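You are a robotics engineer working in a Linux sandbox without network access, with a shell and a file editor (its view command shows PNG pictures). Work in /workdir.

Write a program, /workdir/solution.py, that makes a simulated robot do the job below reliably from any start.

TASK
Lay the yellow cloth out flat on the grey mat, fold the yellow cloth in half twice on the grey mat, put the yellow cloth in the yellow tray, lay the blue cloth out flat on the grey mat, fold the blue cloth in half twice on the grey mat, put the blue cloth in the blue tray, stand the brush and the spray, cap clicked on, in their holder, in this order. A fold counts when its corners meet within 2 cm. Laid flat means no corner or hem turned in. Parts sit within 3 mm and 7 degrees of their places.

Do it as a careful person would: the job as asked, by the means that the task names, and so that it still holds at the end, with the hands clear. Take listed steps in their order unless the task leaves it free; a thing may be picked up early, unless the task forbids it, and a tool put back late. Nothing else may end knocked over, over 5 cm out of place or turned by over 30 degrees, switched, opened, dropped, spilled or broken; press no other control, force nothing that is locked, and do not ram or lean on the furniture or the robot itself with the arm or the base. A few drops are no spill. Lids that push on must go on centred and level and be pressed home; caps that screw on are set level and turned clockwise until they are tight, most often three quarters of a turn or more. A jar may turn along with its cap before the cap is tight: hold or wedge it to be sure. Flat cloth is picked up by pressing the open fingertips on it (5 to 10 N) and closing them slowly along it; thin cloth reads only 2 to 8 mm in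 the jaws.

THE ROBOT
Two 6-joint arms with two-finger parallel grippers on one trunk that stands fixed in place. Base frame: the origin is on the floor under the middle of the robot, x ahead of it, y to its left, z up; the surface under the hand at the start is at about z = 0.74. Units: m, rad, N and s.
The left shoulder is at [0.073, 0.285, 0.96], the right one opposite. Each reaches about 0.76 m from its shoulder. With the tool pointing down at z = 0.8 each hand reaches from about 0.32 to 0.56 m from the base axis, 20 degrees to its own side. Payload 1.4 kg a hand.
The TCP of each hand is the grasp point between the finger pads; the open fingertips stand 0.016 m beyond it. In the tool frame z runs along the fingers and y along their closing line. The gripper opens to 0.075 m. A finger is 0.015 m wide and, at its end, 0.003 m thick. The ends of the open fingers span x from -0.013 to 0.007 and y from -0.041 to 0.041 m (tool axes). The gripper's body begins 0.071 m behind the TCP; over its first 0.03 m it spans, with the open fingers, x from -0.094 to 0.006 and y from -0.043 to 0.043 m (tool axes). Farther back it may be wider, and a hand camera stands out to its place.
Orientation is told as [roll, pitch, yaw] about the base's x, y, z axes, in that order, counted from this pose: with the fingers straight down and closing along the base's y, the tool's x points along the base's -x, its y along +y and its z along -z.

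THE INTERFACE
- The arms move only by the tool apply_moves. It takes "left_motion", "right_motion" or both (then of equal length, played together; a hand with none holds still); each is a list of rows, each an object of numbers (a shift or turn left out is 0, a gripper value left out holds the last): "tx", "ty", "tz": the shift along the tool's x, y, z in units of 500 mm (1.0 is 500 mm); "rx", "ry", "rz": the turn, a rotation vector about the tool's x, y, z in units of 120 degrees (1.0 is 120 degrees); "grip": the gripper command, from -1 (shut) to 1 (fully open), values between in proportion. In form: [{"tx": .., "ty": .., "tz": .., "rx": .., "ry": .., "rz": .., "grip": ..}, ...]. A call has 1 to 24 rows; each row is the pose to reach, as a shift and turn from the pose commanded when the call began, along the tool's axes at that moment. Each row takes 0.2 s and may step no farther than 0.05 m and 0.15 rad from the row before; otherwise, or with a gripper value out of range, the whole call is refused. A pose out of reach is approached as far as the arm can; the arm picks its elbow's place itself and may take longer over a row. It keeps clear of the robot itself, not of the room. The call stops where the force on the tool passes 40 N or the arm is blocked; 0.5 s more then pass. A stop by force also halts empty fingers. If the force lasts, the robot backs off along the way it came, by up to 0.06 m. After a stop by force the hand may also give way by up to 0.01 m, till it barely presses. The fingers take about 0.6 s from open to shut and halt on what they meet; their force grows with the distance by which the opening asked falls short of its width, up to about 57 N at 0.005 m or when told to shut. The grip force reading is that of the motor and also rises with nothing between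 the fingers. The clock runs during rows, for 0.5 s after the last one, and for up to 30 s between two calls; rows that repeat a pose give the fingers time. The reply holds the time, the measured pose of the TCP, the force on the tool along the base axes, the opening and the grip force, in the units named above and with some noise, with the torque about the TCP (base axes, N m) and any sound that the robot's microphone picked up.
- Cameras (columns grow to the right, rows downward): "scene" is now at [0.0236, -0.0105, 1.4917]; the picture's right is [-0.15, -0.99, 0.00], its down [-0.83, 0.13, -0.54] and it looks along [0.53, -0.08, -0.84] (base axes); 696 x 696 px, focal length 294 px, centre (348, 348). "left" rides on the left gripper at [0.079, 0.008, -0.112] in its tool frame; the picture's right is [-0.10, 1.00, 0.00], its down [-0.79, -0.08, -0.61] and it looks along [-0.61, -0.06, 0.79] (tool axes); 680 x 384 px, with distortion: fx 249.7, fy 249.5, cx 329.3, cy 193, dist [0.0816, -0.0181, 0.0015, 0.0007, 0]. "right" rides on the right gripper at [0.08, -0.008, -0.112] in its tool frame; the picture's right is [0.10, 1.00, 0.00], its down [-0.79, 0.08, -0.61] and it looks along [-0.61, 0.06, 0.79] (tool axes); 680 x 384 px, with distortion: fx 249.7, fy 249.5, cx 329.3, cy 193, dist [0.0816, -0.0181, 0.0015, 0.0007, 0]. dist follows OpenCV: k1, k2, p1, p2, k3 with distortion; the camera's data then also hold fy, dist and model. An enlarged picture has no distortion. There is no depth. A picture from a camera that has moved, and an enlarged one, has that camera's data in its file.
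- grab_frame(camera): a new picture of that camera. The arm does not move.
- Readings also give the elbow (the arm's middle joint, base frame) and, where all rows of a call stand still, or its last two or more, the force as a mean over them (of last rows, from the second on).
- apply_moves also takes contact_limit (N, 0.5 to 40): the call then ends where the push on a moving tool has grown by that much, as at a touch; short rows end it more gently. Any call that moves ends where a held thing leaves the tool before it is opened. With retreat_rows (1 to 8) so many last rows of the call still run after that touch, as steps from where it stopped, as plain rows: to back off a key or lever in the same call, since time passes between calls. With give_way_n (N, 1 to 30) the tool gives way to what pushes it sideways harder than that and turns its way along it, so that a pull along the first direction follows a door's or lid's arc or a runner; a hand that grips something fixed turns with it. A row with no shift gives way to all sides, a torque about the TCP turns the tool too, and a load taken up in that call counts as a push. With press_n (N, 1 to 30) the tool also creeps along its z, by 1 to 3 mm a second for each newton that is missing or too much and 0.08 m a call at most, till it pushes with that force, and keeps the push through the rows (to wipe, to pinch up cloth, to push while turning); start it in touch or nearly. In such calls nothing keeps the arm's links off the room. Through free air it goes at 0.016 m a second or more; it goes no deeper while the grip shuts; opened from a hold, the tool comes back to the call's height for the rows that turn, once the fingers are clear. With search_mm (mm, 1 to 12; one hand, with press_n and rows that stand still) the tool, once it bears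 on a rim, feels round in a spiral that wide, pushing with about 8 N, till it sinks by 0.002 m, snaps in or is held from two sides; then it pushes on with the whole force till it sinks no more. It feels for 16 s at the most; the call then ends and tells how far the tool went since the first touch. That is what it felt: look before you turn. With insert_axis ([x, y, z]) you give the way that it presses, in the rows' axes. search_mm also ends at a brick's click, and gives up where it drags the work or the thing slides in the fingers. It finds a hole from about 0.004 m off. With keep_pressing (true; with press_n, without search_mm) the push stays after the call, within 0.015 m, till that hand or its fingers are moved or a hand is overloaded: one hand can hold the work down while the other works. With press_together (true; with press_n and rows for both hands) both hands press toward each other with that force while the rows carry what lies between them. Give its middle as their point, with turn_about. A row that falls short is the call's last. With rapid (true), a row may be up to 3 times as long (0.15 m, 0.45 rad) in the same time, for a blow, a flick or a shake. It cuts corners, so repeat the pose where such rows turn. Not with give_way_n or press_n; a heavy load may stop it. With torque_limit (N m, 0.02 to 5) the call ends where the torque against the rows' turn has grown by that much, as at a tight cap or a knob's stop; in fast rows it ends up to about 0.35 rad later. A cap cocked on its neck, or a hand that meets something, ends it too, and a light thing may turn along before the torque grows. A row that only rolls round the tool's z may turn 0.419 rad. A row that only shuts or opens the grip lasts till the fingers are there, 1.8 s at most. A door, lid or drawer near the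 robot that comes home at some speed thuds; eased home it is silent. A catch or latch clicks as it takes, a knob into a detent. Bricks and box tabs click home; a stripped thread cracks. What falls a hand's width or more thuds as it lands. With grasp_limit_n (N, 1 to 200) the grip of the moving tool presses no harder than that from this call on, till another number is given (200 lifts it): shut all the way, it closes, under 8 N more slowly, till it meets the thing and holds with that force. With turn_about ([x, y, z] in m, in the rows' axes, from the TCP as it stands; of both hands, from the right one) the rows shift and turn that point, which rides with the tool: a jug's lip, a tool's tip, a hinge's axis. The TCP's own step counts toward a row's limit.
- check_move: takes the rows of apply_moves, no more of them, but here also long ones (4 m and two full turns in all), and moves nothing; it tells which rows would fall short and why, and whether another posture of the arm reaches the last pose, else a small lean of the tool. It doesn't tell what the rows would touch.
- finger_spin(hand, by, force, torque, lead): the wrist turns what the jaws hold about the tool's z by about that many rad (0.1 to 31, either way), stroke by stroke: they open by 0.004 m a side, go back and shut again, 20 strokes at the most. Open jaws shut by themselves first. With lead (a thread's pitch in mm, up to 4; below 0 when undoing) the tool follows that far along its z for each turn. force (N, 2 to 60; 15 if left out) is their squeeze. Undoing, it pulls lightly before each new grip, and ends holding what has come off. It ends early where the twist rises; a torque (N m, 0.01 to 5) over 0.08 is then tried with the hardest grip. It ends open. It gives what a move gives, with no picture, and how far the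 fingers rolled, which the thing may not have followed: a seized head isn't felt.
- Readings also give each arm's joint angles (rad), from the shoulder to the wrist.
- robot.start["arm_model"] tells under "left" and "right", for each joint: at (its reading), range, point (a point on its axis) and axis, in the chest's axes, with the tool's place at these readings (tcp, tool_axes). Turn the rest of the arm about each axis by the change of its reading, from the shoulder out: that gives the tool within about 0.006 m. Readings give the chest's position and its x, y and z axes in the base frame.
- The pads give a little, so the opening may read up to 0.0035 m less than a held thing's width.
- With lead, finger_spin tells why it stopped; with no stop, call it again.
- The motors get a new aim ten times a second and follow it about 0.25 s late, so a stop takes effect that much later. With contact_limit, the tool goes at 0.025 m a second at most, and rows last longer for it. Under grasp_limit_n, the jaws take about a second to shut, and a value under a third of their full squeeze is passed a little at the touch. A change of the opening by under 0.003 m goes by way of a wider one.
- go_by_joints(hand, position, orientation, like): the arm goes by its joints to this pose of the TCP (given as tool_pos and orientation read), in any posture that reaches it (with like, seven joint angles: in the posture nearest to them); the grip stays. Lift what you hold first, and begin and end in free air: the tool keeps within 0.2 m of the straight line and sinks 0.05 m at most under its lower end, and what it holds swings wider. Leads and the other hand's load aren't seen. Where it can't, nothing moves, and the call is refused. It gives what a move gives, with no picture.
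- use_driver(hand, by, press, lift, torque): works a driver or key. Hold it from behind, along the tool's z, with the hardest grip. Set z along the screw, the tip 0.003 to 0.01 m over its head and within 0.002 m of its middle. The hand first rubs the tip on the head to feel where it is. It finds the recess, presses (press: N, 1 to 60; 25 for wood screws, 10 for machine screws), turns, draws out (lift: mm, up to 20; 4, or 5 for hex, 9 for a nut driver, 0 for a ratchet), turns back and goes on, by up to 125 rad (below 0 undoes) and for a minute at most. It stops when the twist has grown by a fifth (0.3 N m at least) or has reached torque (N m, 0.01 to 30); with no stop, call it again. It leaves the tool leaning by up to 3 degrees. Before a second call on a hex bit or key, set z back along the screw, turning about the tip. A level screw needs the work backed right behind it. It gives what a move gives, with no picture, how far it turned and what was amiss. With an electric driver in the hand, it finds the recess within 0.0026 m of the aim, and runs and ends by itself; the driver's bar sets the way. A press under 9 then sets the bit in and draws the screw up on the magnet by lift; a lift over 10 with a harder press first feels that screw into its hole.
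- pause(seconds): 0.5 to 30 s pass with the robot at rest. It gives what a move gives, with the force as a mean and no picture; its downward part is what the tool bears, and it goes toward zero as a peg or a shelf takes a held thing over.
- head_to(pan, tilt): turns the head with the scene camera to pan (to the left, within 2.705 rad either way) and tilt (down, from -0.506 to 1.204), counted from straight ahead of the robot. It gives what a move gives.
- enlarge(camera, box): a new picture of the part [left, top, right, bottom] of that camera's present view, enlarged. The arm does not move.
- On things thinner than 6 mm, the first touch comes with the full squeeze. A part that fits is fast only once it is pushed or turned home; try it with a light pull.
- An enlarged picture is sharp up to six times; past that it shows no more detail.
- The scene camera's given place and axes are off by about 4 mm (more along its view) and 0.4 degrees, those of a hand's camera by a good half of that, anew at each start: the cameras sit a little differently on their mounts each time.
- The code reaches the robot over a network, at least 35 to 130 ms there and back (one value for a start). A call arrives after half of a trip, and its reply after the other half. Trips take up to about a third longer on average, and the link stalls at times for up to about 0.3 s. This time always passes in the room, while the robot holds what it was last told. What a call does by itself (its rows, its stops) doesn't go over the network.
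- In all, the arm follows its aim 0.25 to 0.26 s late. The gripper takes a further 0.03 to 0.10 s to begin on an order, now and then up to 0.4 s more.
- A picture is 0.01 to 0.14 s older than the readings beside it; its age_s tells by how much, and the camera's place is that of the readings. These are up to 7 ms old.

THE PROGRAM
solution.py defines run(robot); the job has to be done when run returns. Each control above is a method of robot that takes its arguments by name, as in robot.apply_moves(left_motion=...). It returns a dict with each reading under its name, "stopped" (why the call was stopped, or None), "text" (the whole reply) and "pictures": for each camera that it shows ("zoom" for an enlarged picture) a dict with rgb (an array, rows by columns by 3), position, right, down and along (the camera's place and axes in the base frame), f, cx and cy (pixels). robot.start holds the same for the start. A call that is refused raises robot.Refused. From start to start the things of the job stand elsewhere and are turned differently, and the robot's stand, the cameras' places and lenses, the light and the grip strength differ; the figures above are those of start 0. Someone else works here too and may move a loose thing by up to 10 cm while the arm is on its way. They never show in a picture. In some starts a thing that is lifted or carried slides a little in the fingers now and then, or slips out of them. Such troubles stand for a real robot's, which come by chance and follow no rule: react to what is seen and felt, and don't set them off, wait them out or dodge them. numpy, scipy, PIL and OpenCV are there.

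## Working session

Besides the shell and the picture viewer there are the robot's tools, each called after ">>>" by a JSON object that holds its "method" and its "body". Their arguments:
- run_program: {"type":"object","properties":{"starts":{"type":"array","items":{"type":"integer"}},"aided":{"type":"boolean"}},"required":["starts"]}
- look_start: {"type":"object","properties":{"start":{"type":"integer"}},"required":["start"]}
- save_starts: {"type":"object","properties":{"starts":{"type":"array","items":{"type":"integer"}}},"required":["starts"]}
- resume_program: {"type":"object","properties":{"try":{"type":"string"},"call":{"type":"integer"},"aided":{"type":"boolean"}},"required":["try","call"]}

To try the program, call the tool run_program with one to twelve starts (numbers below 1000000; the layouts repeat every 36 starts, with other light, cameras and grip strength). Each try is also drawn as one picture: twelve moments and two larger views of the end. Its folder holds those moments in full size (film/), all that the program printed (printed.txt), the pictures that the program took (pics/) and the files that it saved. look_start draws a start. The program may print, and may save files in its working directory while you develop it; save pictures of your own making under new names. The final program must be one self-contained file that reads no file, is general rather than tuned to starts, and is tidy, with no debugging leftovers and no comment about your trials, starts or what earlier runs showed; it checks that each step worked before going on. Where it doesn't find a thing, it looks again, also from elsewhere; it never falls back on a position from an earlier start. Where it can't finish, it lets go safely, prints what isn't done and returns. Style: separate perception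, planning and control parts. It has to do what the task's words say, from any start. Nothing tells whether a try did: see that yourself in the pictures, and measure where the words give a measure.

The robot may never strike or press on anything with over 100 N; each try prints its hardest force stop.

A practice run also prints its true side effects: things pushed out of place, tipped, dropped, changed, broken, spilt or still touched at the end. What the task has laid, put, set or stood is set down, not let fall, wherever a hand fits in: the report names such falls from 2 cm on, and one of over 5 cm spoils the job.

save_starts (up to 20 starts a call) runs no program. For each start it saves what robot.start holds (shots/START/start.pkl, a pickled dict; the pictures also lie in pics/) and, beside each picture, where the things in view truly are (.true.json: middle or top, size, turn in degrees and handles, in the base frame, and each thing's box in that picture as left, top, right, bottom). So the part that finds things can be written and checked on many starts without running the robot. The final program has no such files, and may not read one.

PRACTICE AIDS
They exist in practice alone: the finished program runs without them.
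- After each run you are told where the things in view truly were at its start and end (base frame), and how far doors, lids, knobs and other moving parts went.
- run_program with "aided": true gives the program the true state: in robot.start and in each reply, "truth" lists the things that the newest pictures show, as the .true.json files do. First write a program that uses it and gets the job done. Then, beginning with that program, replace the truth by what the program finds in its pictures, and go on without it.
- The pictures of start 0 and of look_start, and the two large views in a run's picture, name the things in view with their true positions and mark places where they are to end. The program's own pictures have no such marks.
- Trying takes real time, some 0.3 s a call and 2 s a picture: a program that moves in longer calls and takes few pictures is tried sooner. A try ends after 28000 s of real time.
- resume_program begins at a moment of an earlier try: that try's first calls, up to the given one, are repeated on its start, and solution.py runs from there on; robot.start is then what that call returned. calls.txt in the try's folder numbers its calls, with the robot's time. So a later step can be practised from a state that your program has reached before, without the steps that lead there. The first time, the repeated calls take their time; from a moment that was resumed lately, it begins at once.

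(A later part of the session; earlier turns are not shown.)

```bash
cd /workdir && wc -l src/*.py && cat src/00_head.py src/10_geometry.py src/30_cloth.py
```

```text
    26 src/00_head.py
   263 src/10_geometry.py
   167 src/20_calib.py
   282 src/30_cloth.py
   202 src/35_items.py
   205 src/40_plan.py
   369 src/45_clothplan.py
   108 src/47_itemplan.py
   271 src/50_control.py
    49 src/60_setup.py
   190 src/70_clothhands.py
   121 src/75_itemhand.py
   214 src/80_clothjob.py
   125 src/85_itemjob.py
  2592 total
"""Fold two cloths into their trays, then stand the brush and the capped spray in their holder.

Parts: geometry and models, perception, planning, control, and the job itself.
Lengths are in metres, in a frame in which the mat lies level at TABLE.
"""
import itertools
import re
from collections import Counter
from dataclasses import dataclass, replace

import cv2
import numpy as np
from scipy import ndimage
from scipy.optimize import least_squares
from scipy.spatial.transform import Rotation

HANDS = ("left", "right")
SIDE = {"left": 1.0, "right": -1.0}
TABLE = 0.74
MAT_HALF = 0.17
UP = np.array([0.0, 0.0, 1.0])


class Failed(Exception):
    """A step did not work and has no further remedy."""


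# ----------------------------------------------------------------------------
# Geometry and models
# ----------------------------------------------------------------------------

POINTING_DOWN = np.diag([-1.0, 1.0, -1.0])
TIP = np.array([0.0, 0.0, 0.016])
FULL_OPENING = 0.075


def mirrored_balls(*rows):
    """Rows of balls (x, y, z, radius in the tool's axes) from a first to a last, on both sides of the hand."""
    return np.vstack([np.linspace(*row) * [1, side, 1, 1] for side in (-1, 1) for row in rows])


FINGER_BALLS = mirrored_balls(([0.0, 0.004, 0.01, 0.006], [-0.025, 0.012, -0.06, 0.021], 5))
HAND_BALLS = mirrored_balls(
    ([-0.092, 0.051, -0.088, 0.012], [0.006, 0.071, -0.088, 0.012], 5),  # body
    ([-0.092, 0.017, -0.088, 0.012], [0.006, 0.024, -0.088, 0.012], 3),
    ([0.079, 0.004, -0.112, 0.018], [0.0, 0.0, -0.15, 0.011], 4),  # camera
    ([-0.044, 0.0, -0.12, 0.035], [-0.044, 0.0, -0.145, 0.04], 2))  # barrel


def rot(vector):
    return cv2.Rodrigues(np.asarray(vector, float))[0]


def rot_vector(matrix):
    return Rotation.from_matrix(matrix).as_rotvec()


def unit(vector):
    vector = np.asarray(vector, float)
    return vector / max(np.linalg.norm(vector), 1e-12)


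def norm(vector):
    return float(np.linalg.norm(vector))


def heading(vector):
    return float(np.arctan2(vector[1], vector[0]))


def along(angle):
    return np.array([np.cos(angle), np.sin(angle)])


def left_of(vector):
    return np.array([-vector[1], vector[0]])


def wrap(angle, period=2 * np.pi):
    return (angle + period / 2) % period - period / 2


def turned(vector, angle):
    return np.asarray(vector, float) @ rot([0, 0, angle])[:2, :2].T


def at(xy, height=0.0):
    """The point that lies so high above the table."""
    return np.array([xy[0], xy[1], TABLE + height])


def tool_axes(yaw, lean=0.0):
    """Fingers down, leaning forward along yaw, with a level closing line."""
    return rot([0, 0, yaw]) @ rot([0, -lean, 0]) @ POINTING_DOWN


@dataclass
class Pose:
    p: np.ndarray
    R: np.ndarray

    def moved(self, shift):
        return Pose(self.p + shift, self.R)

    def led(self, lead):
        """This pose shifted and turned by a lead that is given in the base's axes."""
        return Pose(self.p + lead.p, lead.R @ self.R)

    def towards(self, other, share):
        turn = rot_vector(self.R.T @ other.R)
        return Pose(self.p + share * (other.p - self.p), self.R @ rot(share * turn))

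    @property
    def tip(self):
        return self.p + self.R @ TIP


def tip_pose(point, axes):
    """The tool pose that has the fingertips at this point."""
    return Pose(np.asarray(point, float) - axes @ TIP, axes)


class Arm:
    """Kinematics of one arm, and the errors between its readings and its true pose."""

    UPPER, FORE, DROP = 0.264, np.array([0.245, 0.0, 0.06]), 0.074
    WRIST_TO_TCP = np.array([0.044, 0.0, 0.1664])
    LOW = np.array([-2.583, -1.535, 0.66, -1.535, 0.035, -2.059])
    HIGH = np.array([3.019, 2.059, 2.95, 1.535, 3.106, 2.059])
    RESERVE = np.array([0.0, 0.0, 0.07, 0.0, 0.0, 0.0])  # a nearly straight elbow gains little reach

    STIFFNESS = np.array([70.0, 70.0, 70.0, 14.0, 12.0, 10.0])
    LAG = np.array([0.0037, 0.011, 0.008, 0.005, 0.006, 0.0065])  # by which friction keeps a joint behind its aim

    def __init__(self, hand):
        self.side = SIDE[hand]
        self.base = np.array([0.06, 0.3 * self.side, 0.96])
        self.errors = np.zeros(18)  # joints, base turn, base shift, camera turn, camera shift

    def chain(self, q):
        """Tool pose and the joints' places for these joint angles."""
        R = rot([0, 0, -self.side * q[0]])
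        shoulder = self.base + R @ [0.02, 0, 0]
        R = R @ rot([0, q[1], 0])
        elbow = shoulder + R @ [0, 0, self.UPPER]
        R = R @ rot([0, q[2] - np.pi / 2, 0])
        forearm_end = elbow + R @ self.FORE
        R = R @ rot([0, q[3] - np.pi / 2, 0])
        wrist = forearm_end + R @ [0, 0, -self.DROP]
        R = R @ rot([self.side * (q[4] - np.pi / 2), 0, 0]) @ rot([0, 0, self.side * q[5]]) @ POINTING_DOWN
        return Pose(wrist + R @ self.WRIST_TO_TCP, R), np.array([shoulder, elbow, forearm_end, wrist])

    def joints(self, pose):
        """Joint angles for a pose; the arm is stretched out toward one beyond its length."""
        wrist = pose.p - pose.R @ self.WRIST_TO_TCP - self.base
        azimuth = heading(wrist)
        M = rot([0, 0, -azimuth]) @ pose.R @ POINTING_DOWN
        pitch, sway, roll = np.arctan2(M[0, 2], M[2, 2]), -np.arcsin(M[1, 2]), np.arctan2(M[1, 0], M[1, 1])
        r = norm(wrist[:2]) - 0.02 + self.DROP * np.sin(pitch)
        z = wrist[2] + self.DROP * np.cos(pitch)
        upper, fore, span = self.UPPER, norm(self.FORE), np.hypot(r, z)
        span = float(np.clip(span, upper - fore + 1e-6, upper + fore - 1e-6))
        q2 = np.pi / 2 - np.arctan2(z, r) - np.arccos((upper ** 2 + span ** 2 - fore ** 2) / (2 * upper * span))
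        q3 = np.arccos((span ** 2 - upper ** 2 - fore ** 2) / (2 * upper * fore)) + np.arctan2(self.FORE[2], self.FORE[0])
        return np.array([-self.side * azimuth, q2, q3, pitch - q2 - q3 + np.pi,
                         np.pi / 2 + self.side * sway, self.side * roll])

    def margin(self, pose):
        """How far (rad) the nearest joint is from its end; negative out of reach."""
        q = self.joints(pose) - self.errors[:6]
        return float(min((q - self.LOW - self.RESERVE).min(), (self.HIGH - q).min()))

    def within_reach(self, pose):
        return self.chain(np.clip(self.joints(pose), self.LOW + 0.01, self.HIGH - 0.01))[0]

    def overcoming(self, start, goal):
        """The command that takes the tool from start to goal against the joints' friction."""
        q = self.joints(goal)
        change = q - self.joints(goal.towards(start, min(1.0, 0.03 / (norm(goal.p - start.p) + 1e-6))))
        return self.chain(q + 0.75 * self.LAG * np.clip(change / 0.003, -1, 1))[0]

    def _offset(self, pose, change):
        """The pose that the arm takes when its joints turn on by so much."""
        q = self.joints(pose)
        turned = self.chain(q + change)[0]
        return Pose(pose.p + turned.p - self.chain(q)[0].p, turned.R)

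    def give(self, pose, force):
        """How far the command must lead the tool for the soft joints to push with this force."""
        q = self.joints(pose)
        here = self.chain(q)[0]
        levers = np.array([self.chain(q + step)[0].p - here.p for step in 1e-5 * np.eye(6)]) / 1e-5
        ahead = self.chain(q + levers @ force / self.STIFFNESS)[0]
        return Pose(ahead.p - here.p, ahead.R @ here.R.T)

    def balls(self, pose, opening=0.04):
        """Middles and radii of balls that stand for the fingers, the hand and the forearm."""
        _, elbow, forearm_end, wrist = self.chain(self.joints(pose))[1]
        arm = [[*wrist, 0.05], [*(wrist + forearm_end) / 2, 0.063], [*forearm_end, 0.062],
               *([*(forearm_end + share * (elbow - forearm_end)), 0.045] for share in (0.2, 0.4, 0.6, 0.8, 1.0))]
        hand = np.vstack([FINGER_BALLS + np.sign(FINGER_BALLS) * [0, opening / 2, 0, 0], HAND_BALLS])
        return np.vstack([np.c_[pose.p + hand[:, :3] @ pose.R.T, hand[:, 3]], arm])

    def true_pose(self, reading, errors=None):
        errors = self.errors if errors is None else errors
        pose = self._offset(reading, errors[:6])
        turn = rot(errors[6:9])
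        return Pose(self.base + errors[9:12] + turn @ (pose.p - self.base), turn @ pose.R)

    def reading_for(self, pose):
        """The reading at which the tool truly has this pose."""
        turn = rot(self.errors[6:9]).T
        pose = Pose(self.base + turn @ (pose.p - self.base - self.errors[9:12]), turn @ pose.R)
        return self._offset(pose, -self.errors[:6])

    def true_camera(self, reading, camera, errors=None):
        """The hand camera's true pose, from the tool's reading and the camera's told pose."""
        errors = self.errors if errors is None else errors
        tool = self.true_pose(reading, errors)
        place = reading.R.T @ (camera.p - reading.p) + errors[15:18]
        return Pose(tool.p + tool.R @ place, tool.R @ rot(errors[12:15]) @ reading.R.T @ camera.R)


def clearance(balls, others):
    return float((np.linalg.norm(balls[:, None, :3] - others[:, :3], axis=-1) - balls[:, 3:] - others[:, 3]).min())


class View:
    """A picture with its camera."""

    def __init__(self, picture):
        self.rgb = np.asarray(picture["rgb"])
        self.told = Pose(np.array(picture["position"], float),
                         Rotation.from_matrix(np.stack([picture[k] for k in ("right", "down", "along")], 1)).as_matrix())
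        self.pose = self.told
        self.focal = np.array([picture["f"], picture.get("fy", picture["f"])], float)
        self.centre = np.array([picture["cx"], picture["cy"]], float)
        self.dist = np.array(picture.get("dist", np.zeros(5)), float)

    def project(self, points, pose=None):
        pose = pose or self.pose
        local = (np.asarray(points, float) - pose.p) @ pose.R
        depth = np.maximum(local[..., 2], 1e-3)
        x, y = local[..., 0] / depth, local[..., 1] / depth
        if self.dist.any():
            k1, k2, p1, p2 = self.dist[:4]
            r2 = np.minimum(x * x + y * y, 3.0)
            gain = 1 + k1 * r2 + k2 * r2 * r2
            x, y = (x * gain + 2 * p1 * x * y + p2 * (r2 + 2 * x * x),
                    y * gain + 2 * p2 * x * y + p1 * (r2 + 2 * y * y))
        return np.stack([x, y], -1) * self.focal + self.centre

    def rays(self, pixels):
        flat = (np.asarray(pixels, float).reshape(-1, 1, 2) - self.centre) / self.focal
        flat = cv2.undistortPoints(flat, np.eye(3), self.dist).reshape(-1, 2)
        return (np.c_[flat, np.ones(len(flat))] @ self.pose.R.T).reshape(np.shape(pixels)[:-1] + (3,))

    def on_level(self, pixels, height=0.0):
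        """Where these pixels' rays meet the level so high above the table."""
        rays = self.rays(pixels)
        return self.pose.p + rays * ((TABLE + height - self.pose.p[2]) / rays[..., 2:])

    def sample(self, image, points):
        pixels = self.project(points).astype(np.float32)
        return cv2.remap(image, pixels[..., 0], pixels[..., 1], cv2.INTER_LINEAR)


class Grid:
    """A raster over the table, seen from above with the far side at the top."""

    def __init__(self, middle, half, step):
        self.step = step
        self.shape = tuple(int(round(2 * h / step)) + 1 for h in np.broadcast_to(half, 2))
        self.origin = np.asarray(middle, float)[:2] + (np.array(self.shape) - 1) / 2 * step

    def place(self, pixels):
        return self.origin - np.asarray(pixels, float)[..., ::-1] * self.step

    def pixel(self, places):
        return ((self.origin - np.asarray(places, float)[..., :2]) / self.step)[..., ::-1]

    def points(self, height=0.0):
        rows, columns = np.indices(self.shape)
        return np.dstack([self.place(np.dstack([columns, rows])), np.full(self.shape, TABLE + height)])

    def look_up(self, image, places):
        pixels = self.pixel(places)
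        return ndimage.map_coordinates(image.astype(np.float32), [pixels[..., 1], pixels[..., 0]], order=1)

# ----------------------------------------------------------------------------
# Perception: trays and cloths
# ----------------------------------------------------------------------------

COLOURS = {"yellow": (24, 122), "blue": (106, 95)}  # hue, least saturation
TRAY_HALF, TRAY_RIM, TRAY_FLOOR = 0.088, 0.02, 0.004
CLOTH_SIDE, CLOTH_HEIGHT = 0.25, 0.002
SHARP = 0.25  # the least squareness of a free corner


def colour_mask(view, colour):
    hue, least = COLOURS[colour]
    hsv = cv2.cvtColor(cv2.GaussianBlur(view.rgb, (0, 0), 0.7), cv2.COLOR_RGB2HSV).astype(np.float32)
    return ((abs(wrap(hsv[..., 0] - hue, 180)) < 11) & (hsv[..., 1] > least) & (hsv[..., 2] > 25)).astype(np.uint8)


def hull_mask(view, points):
    hull = cv2.convexHull(np.round(view.project(points) * 8).astype(np.int32))
    return cv2.fillConvexPoly(np.zeros(view.rgb.shape[:2], np.uint8), hull, 1, shift=3)


def tray_box(tray, margin=0.0):
    return [at(place, height) for place in tray.place(SQUARE * (TRAY_HALF + margin)) for height in (0.0, TRAY_RIM)]


def find_tray(view, colour):
    """The square of this colour that has a tray's size, or None."""
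    mask = colour_mask(view, colour).astype(np.float32)
    grid = Grid(view.on_level(np.array(mask.shape[::-1]) / 2), 0.45, 0.003)
    top = view.sample(mask, grid.points(TRAY_RIM / 2))
    size, best = int(2 * TRAY_HALF / grid.step), (0.0, None)
    for yaw in np.radians(np.arange(-45, 45, 5)):
        turn = cv2.getRotationMatrix2D(tuple((np.array(top.shape) - 1) / 2), -np.degrees(yaw), 1.0)
        upright = cv2.warpAffine(top, turn, top.shape)
        inside, near, far = (cv2.blur(upright, (n, n)) * n * n for n in (size - 2, size + 4, size + 10))
        score = 3 * inside / (size - 2) ** 2 - 2 - (far - near) / (12 * size + 84)
        row, column = np.unravel_index(score.argmax(), score.shape)
        pixel = cv2.invertAffineTransform(turn) @ [column, row, 1]
        best = max(best, (score.max(), Square(grid.place(pixel), yaw)), key=lambda pair: pair[0])
    return refine_tray(view, mask, best[1]) if best[0] > 0.35 else None


def tray_is_at(view, colour, tray):
    return colour_mask(view, colour)[hull_mask(view, tray_box(tray, -0.003)) > 0].mean() > 0.95


def refine_tray(view, mask, tray):
    """Fit the tray's silhouette to the mask's border."""
    inner = cv2.distanceTransform(mask.astype(np.uint8), cv2.DIST_L2, 5)
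    distance = cv2.distanceTransform(1 - mask.astype(np.uint8), cv2.DIST_L2, 5) - inner
    shares = np.linspace(0.12, 0.88, 15)[:, None]

    def gaps(x):
        square, points = Square(x[:2], x[2]), []
        corners = square.place(SQUARE * TRAY_HALF)
        for a, b in zip(corners, np.roll(corners, -1, 0)):
            faces_camera = left_of(b - a) @ (view.pose.p[:2] - a) < 0
            points += [at(place, 0.002 if faces_camera else TRAY_RIM) for place in a + shares * (b - a)]
        return ndimage.map_coordinates(distance, view.project(points).T[::-1], order=1, mode="nearest")

    x = least_squares(gaps, [*tray.middle, tray.yaw], loss="cauchy", f_scale=2.0, x_scale=[0.01, 0.01, 0.1]).x
    return Square(x[:2], x[2])


def resampled(loop, step=0.001):
    closed = np.vstack([loop, loop[:1]])
    length = np.r_[0, np.cumsum(np.linalg.norm(np.diff(closed, axis=0), axis=1))]
    marks = np.arange(0, length[-1], step)
    return np.stack([np.interp(marks, length, closed[:, k]) for k in (0, 1)], 1)


def signed_area(loop):
    return 0.5 * float(np.sum(loop[:, 0] * np.roll(loop[:, 1], -1) - loop[:, 1] * np.roll(loop[:, 0], -1)))


@dataclass
class Corner:
    """A sharp turn of a cloth's outline, which runs counterclockwise."""
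    place: np.ndarray
    index: int
    edges: np.ndarray  # directions of the outline's two arms: the one before, the one after
    angle: float
    square: float  # near 1 for a sharp right angle
    quality: float  # near 1 if it also lies flat and single

    @property
    def inward(self):
        return unit(self.edges.sum(0))


@dataclass
class Hem:
    """A stretch of the outline that may be a hem between two corners."""
    ends: np.ndarray
    ways: np.ndarray  # its direction from each end
    length: float
    score: float  # above 0 for a likely one


class Cloth:
    """A cloth as one picture shows it, laid onto the table's plane."""

    def __init__(self, view, mask, hidden, height):
        self.view, self.mask, self.height = view, mask, height
        contour = max(cv2.findContours(mask, cv2.RETR_EXTERNAL, cv2.CHAIN_APPROX_NONE)[0], key=len)[:, 0]
        contour = ndimage.gaussian_filter1d(contour.astype(float), 1.0, axis=0, mode="wrap")
        outline = resampled(view.on_level(contour, height)[:, :2])
        self.outline = outline if signed_area(outline) > 0 else outline[::-1]
        self.area = signed_area(self.outline)
        self.grid = Grid((outline.min(0) + outline.max(0)) / 2, np.ptp(outline, axis=0) / 2 + 0.02, 0.001)
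        self.filled = cv2.fillPoly(np.zeros(self.grid.shape, np.uint8),
                                   [np.round(self.grid.pixel(outline)).astype(np.int32)], 1)
        self.depth = cv2.distanceTransform(self.filled, cv2.DIST_L2, 5) * self.grid.step
        self.middle = self.grid.place(np.argwhere(self.filled).mean(0)[::-1])
        self.top = view.sample(view.rgb, self.grid.points(height))
        self.creases = self._creases()
        pixels = np.round(view.project([at(place, height) for place in self.outline])).astype(int)
        pixels = np.clip(pixels, 0, np.array(mask.shape[::-1]) - 1)
        self.cut = cv2.dilate(hidden, np.ones((9, 9), np.uint8))[pixels[:, 1], pixels[:, 0]] > 0
        self.corners = self._corners()

    def _creases(self):
        """The steepness of the shading within the outline, in shares of the brightness per millimetre."""
        inside = (self.depth > 0.0025).astype(np.float32)
        light = np.log(self.top.max(-1).astype(np.float32) + 5)
        smooth = cv2.GaussianBlur(light * inside, (0, 0), 1.5) / (cv2.GaussianBlur(inside, (0, 0), 1.5) + 1e-6)
        return np.hypot(*np.gradient(smooth)) * inside

    def stretch(self, index, first, last):
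        return self.outline[np.arange(index + first, index + last, np.sign(last - first)) % len(self.outline)]

    def _angles(self, span):
        before, after = (np.roll(self.outline, k, 0) - self.outline for k in (span, -span))
        return (np.arctan2(*before.T[::-1]) - np.arctan2(*after.T[::-1])) % (2 * np.pi)

    def _corners(self):
        sharp, wide = self._angles(9), self._angles(30)
        turn = sharp + self._angles(18)
        peaks = (turn == ndimage.minimum_filter1d(turn, 21, mode="wrap")) & (np.minimum(sharp, wide + 0.2) < 2.5)
        corners = []
        for index in np.nonzero(peaks & ~ndimage.maximum_filter1d(self.cut, 21, mode="wrap"))[0]:
            arms = [self.stretch(index, 3 * way, 22 * way) for way in (-1, 1)]
            edges = np.array([unit(arm[-7:].mean(0) - arm[:7].mean(0)) for arm in arms])
            angle = (heading(edges[0]) - heading(edges[1])) % (2 * np.pi)
            place = self.outline[index]
            if 0.5 < angle < 2.4:
                normals = np.array([left_of(edge) for edge in edges])
                meeting = np.linalg.solve(normals, [n @ arm.mean(0) for n, arm in zip(normals, arms)])
                place = meeting if norm(meeting - place) < 0.005 else place
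            shape = np.array([(sharp[index] - 1.68) / 0.3, (angle - np.pi / 2) / 0.25, (wide[index] - np.pi / 2) / 0.35])
            near = (np.linalg.norm(self.grid.points()[..., :2] - place, axis=-1) < 0.04) & (self.depth > 0.003)
            creased = np.percentile(self.creases[near], 92) if near.any() else 1.0
            square = float(np.exp(-shape @ shape / 4))
            corners.append(Corner(place, int(index), edges, angle, square, square / (1 + (creased / 0.03) ** 2)))
        return corners

    def hems(self):
        """Stretches between two corners, scored by how long, straight and smooth they are."""
        hems = []
        for a, b in itertools.permutations([corner for corner in self.corners if corner.angle < 2.6], 2):
            count, chord, line = (b.index - a.index) % len(self.outline), norm(b.place - a.place), unit(b.place - a.place)
            if not 0.12 < chord < CLOTH_SIDE + 0.018 or not 100 < count < 330:
                continue
            points = self.stretch(a.index, 0, count)
            insets = (points - a.place) @ left_of(line)
            band = points[count // 8:-count // 8:2, None] + np.outer([0.004, 0.008, 0.014, 0.022], left_of(line))
            rough = np.minimum(self.grid.look_up(self.creases, band), 0.05).mean()
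            length = min(CLOTH_SIDE, chord + 0.6 * (count / 1000 - chord) * (insets.min() > -0.015))
            ends = sum(0.6 * c.square + 0.3 * c.quality - 0.5 * max(0.0, c.angle - 1.9) for c in (a, b))
            score = 8 * (length - CLOTH_SIDE) + 25 * insets.min() - 6 * insets.max() - 50 * rough + ends
            ways = np.array([unit(points[55] - points[8]), unit(points[-55] - points[-8])])
            hems.append(Hem(np.array([a.place, b.place]), ways, length, float(score)))
        return hems

    def within(self, place, distance):
        """The middle of what lies of the cloth at this distance from a place on its outline."""
        places = self.grid.place(np.argwhere(self.filled)[:, ::-1])
        return places[np.argsort(abs(np.linalg.norm(places - place, axis=1) - distance))[:150]].mean(0)

    def sharpness(self, place):
        """How much like a free corner the outline is at this place, from 0 to 1."""
        return max((corner.square for corner in self.corners if norm(corner.place - place) < 0.016), default=0.0)


class Quad:
    """Four straight hems fitted to a cloth's outline, counterclockwise."""

    def __init__(self, cloth):
        outline = cloth.outline
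        corners = cv2.boxPoints(cv2.minAreaRect(outline.astype(np.float32))).astype(float)
        corners = corners if signed_area(corners) > 0 else corners[::-1]
        for _ in range(3):
            shares, insets = self._measure(corners, outline)
            lines = []
            for k, start in enumerate(corners):
                mine = (abs(insets).argmin(0) == k) & (abs(shares[k] - 0.5) < 0.4)
                points = outline[mine] if mine.sum() > 10 else np.array([start, corners[(k + 1) % 4]])
                line = cv2.fitLine((1000 * points).astype(np.float32), cv2.DIST_HUBER, 0, 0.01, 0.01).ravel()
                lines.append([*left_of(line[:2]), left_of(line[:2]) @ line[2:] / 1000])
            pairs = np.stack([np.roll(lines, 1, 0), lines], 1)
            if abs(np.linalg.det(pairs[..., :2])).min() < 0.5:
                break
            corners = np.linalg.solve(pairs[..., :2], pairs[..., 2:])[..., 0]
        shares, insets = self._measure(corners, outline)
        self.corners, self.middle = corners, corners.mean(0)
        self.lengths = np.linalg.norm(np.roll(corners, -1, 0) - corners, axis=1)
        self.midpoints = (np.roll(corners, -1, 0) + corners) / 2
        self.corner_gaps = np.maximum(np.linalg.norm(outline[:, None] - corners, axis=-1).min(0), 0.0)
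        self.hem_gaps = np.array([np.max(abs(insets[k]), initial=0.0,
                                         where=(abs(insets).argmin(0) == k) & (abs(shares[k] - 0.5) < 0.4))
                                  for k in range(4)])

    @staticmethod
    def _measure(corners, points):
        """For each hem and point: how far along the hem it lies, as a share, and how far inside."""
        hems = np.roll(corners, -1, 0) - corners
        offsets = points - corners[:, None]
        lengths = np.linalg.norm(hems, axis=1, keepdims=True) + 1e-9
        return ((offsets * hems[:, None]).sum(-1) / lengths ** 2,
                (offsets * (hems[:, ::-1] * [-1, 1])[:, None]).sum(-1) / lengths)

    def inward(self, k):
        return unit(unit(self.corners[k - 1] - self.corners[k]) + unit(self.corners[(k + 1) % 4] - self.corners[k]))

    def facing(self, way):
        """The number of the hem that lies farthest this way."""
        return int(np.argmax([left_of(unit(self.corners[k] - self.corners[(k + 1) % 4])) @ way for k in range(4)]))


def is_spread(cloth, quad):
    """Whether the cloth lies single and four-sided, though it may be pleated or have a tip turned in."""
    return cloth.area > 0.044 and quad.hem_gaps.max() < 0.016 and 0.17 < quad.lengths.min() and quad.lengths.max() < 0.275


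def is_flat(cloth, quad):
    """Whether it has its whole size, straight hems and four sharp corners."""
    tips = [max((c for c in cloth.corners if norm(c.place - corner) < 0.016), key=lambda c: c.square, default=None)
            for corner in quad.corners]
    if not all(tip and tip.square > SHARP for tip in tips):
        return False
    sides = np.array([norm(a.place - b.place) for a, b in zip(tips, tips[1:] + tips[:1])])
    return abs(sides - CLOTH_SIDE).max() < 0.009 and cloth.area > 0.0605 and quad.hem_gaps.max() < 0.007


def is_folded(cloth, quad, way, length, width):
    """Whether the outline is a clean rectangle, so long across this way and so wide along it."""
    sides = np.roll(quad.lengths, -quad.facing(way)) - [length, width] * 2
    return sides.min() > -0.012 and sides.max() < 0.011 and quad.corner_gaps.max() < 0.012 and quad.hem_gaps.max() < 0.008


def overhang(mat, places):
    """How far these places reach beyond the mat."""
    return float(abs(mat.offset(places)).max() - MAT_HALF)


def find_cloth(view, colour, tray=None, hidden=None, height=CLOTH_HEIGHT):
    """The largest patch of this colour outside its tray, or None."""
    hidden = np.zeros(view.rgb.shape[:2], np.uint8) if hidden is None else hidden.astype(np.uint8)
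    hidden[[0, -1]] = hidden[:, [0, -1]] = 1
    if tray is not None:
        hidden |= hull_mask(view, tray_box(tray, 0.004))
    mask = cv2.morphologyEx(colour_mask(view, colour) & (1 - hidden), cv2.MORPH_OPEN, np.ones((2, 2), np.uint8))
    mask = np.maximum(mask, np.roll(mask, -1, (0, 1))) & colour_mask(view, colour) & (1 - hidden)
    count, labels, stats, _ = cv2.connectedComponentsWithStats(mask)
    if count < 2 or stats[1:, cv2.CC_STAT_AREA].max() < 600:
        return None
    return Cloth(view, (labels == 1 + stats[1:, cv2.CC_STAT_AREA].argmax()).astype(np.uint8), hidden, height)


def has_moved(before, now, colour):
    """Whether the later of two like pictures shows this colour where the earlier one does not."""
    new = colour_mask(now, colour) > cv2.dilate(colour_mask(before, colour), np.ones((7, 7), np.uint8))
    return cv2.morphologyEx(new.astype(np.uint8), cv2.MORPH_OPEN, np.ones((3, 3), np.uint8)).sum() > 200


def flap_lengths(view, colour, place, yaw):
    """How far the cloth reaches to either side of a hand that has gathered it at this place on its edge."""
    aside = np.arange(-0.135, 0.136, 0.002)
    strip = place + aside[:, None, None] * left_of(along(yaw)) + np.arange(0.0, 0.026, 0.005)[:, None] * along(yaw)
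    points = np.dstack([strip, np.full(strip.shape[:2], TABLE + CLOTH_HEIGHT)])
    covered = view.sample(colour_mask(view, colour), points).mean(1) > 0.4
    return np.array([-aside[covered].min(initial=0.0), aside[covered].max(initial=0.0)])
```

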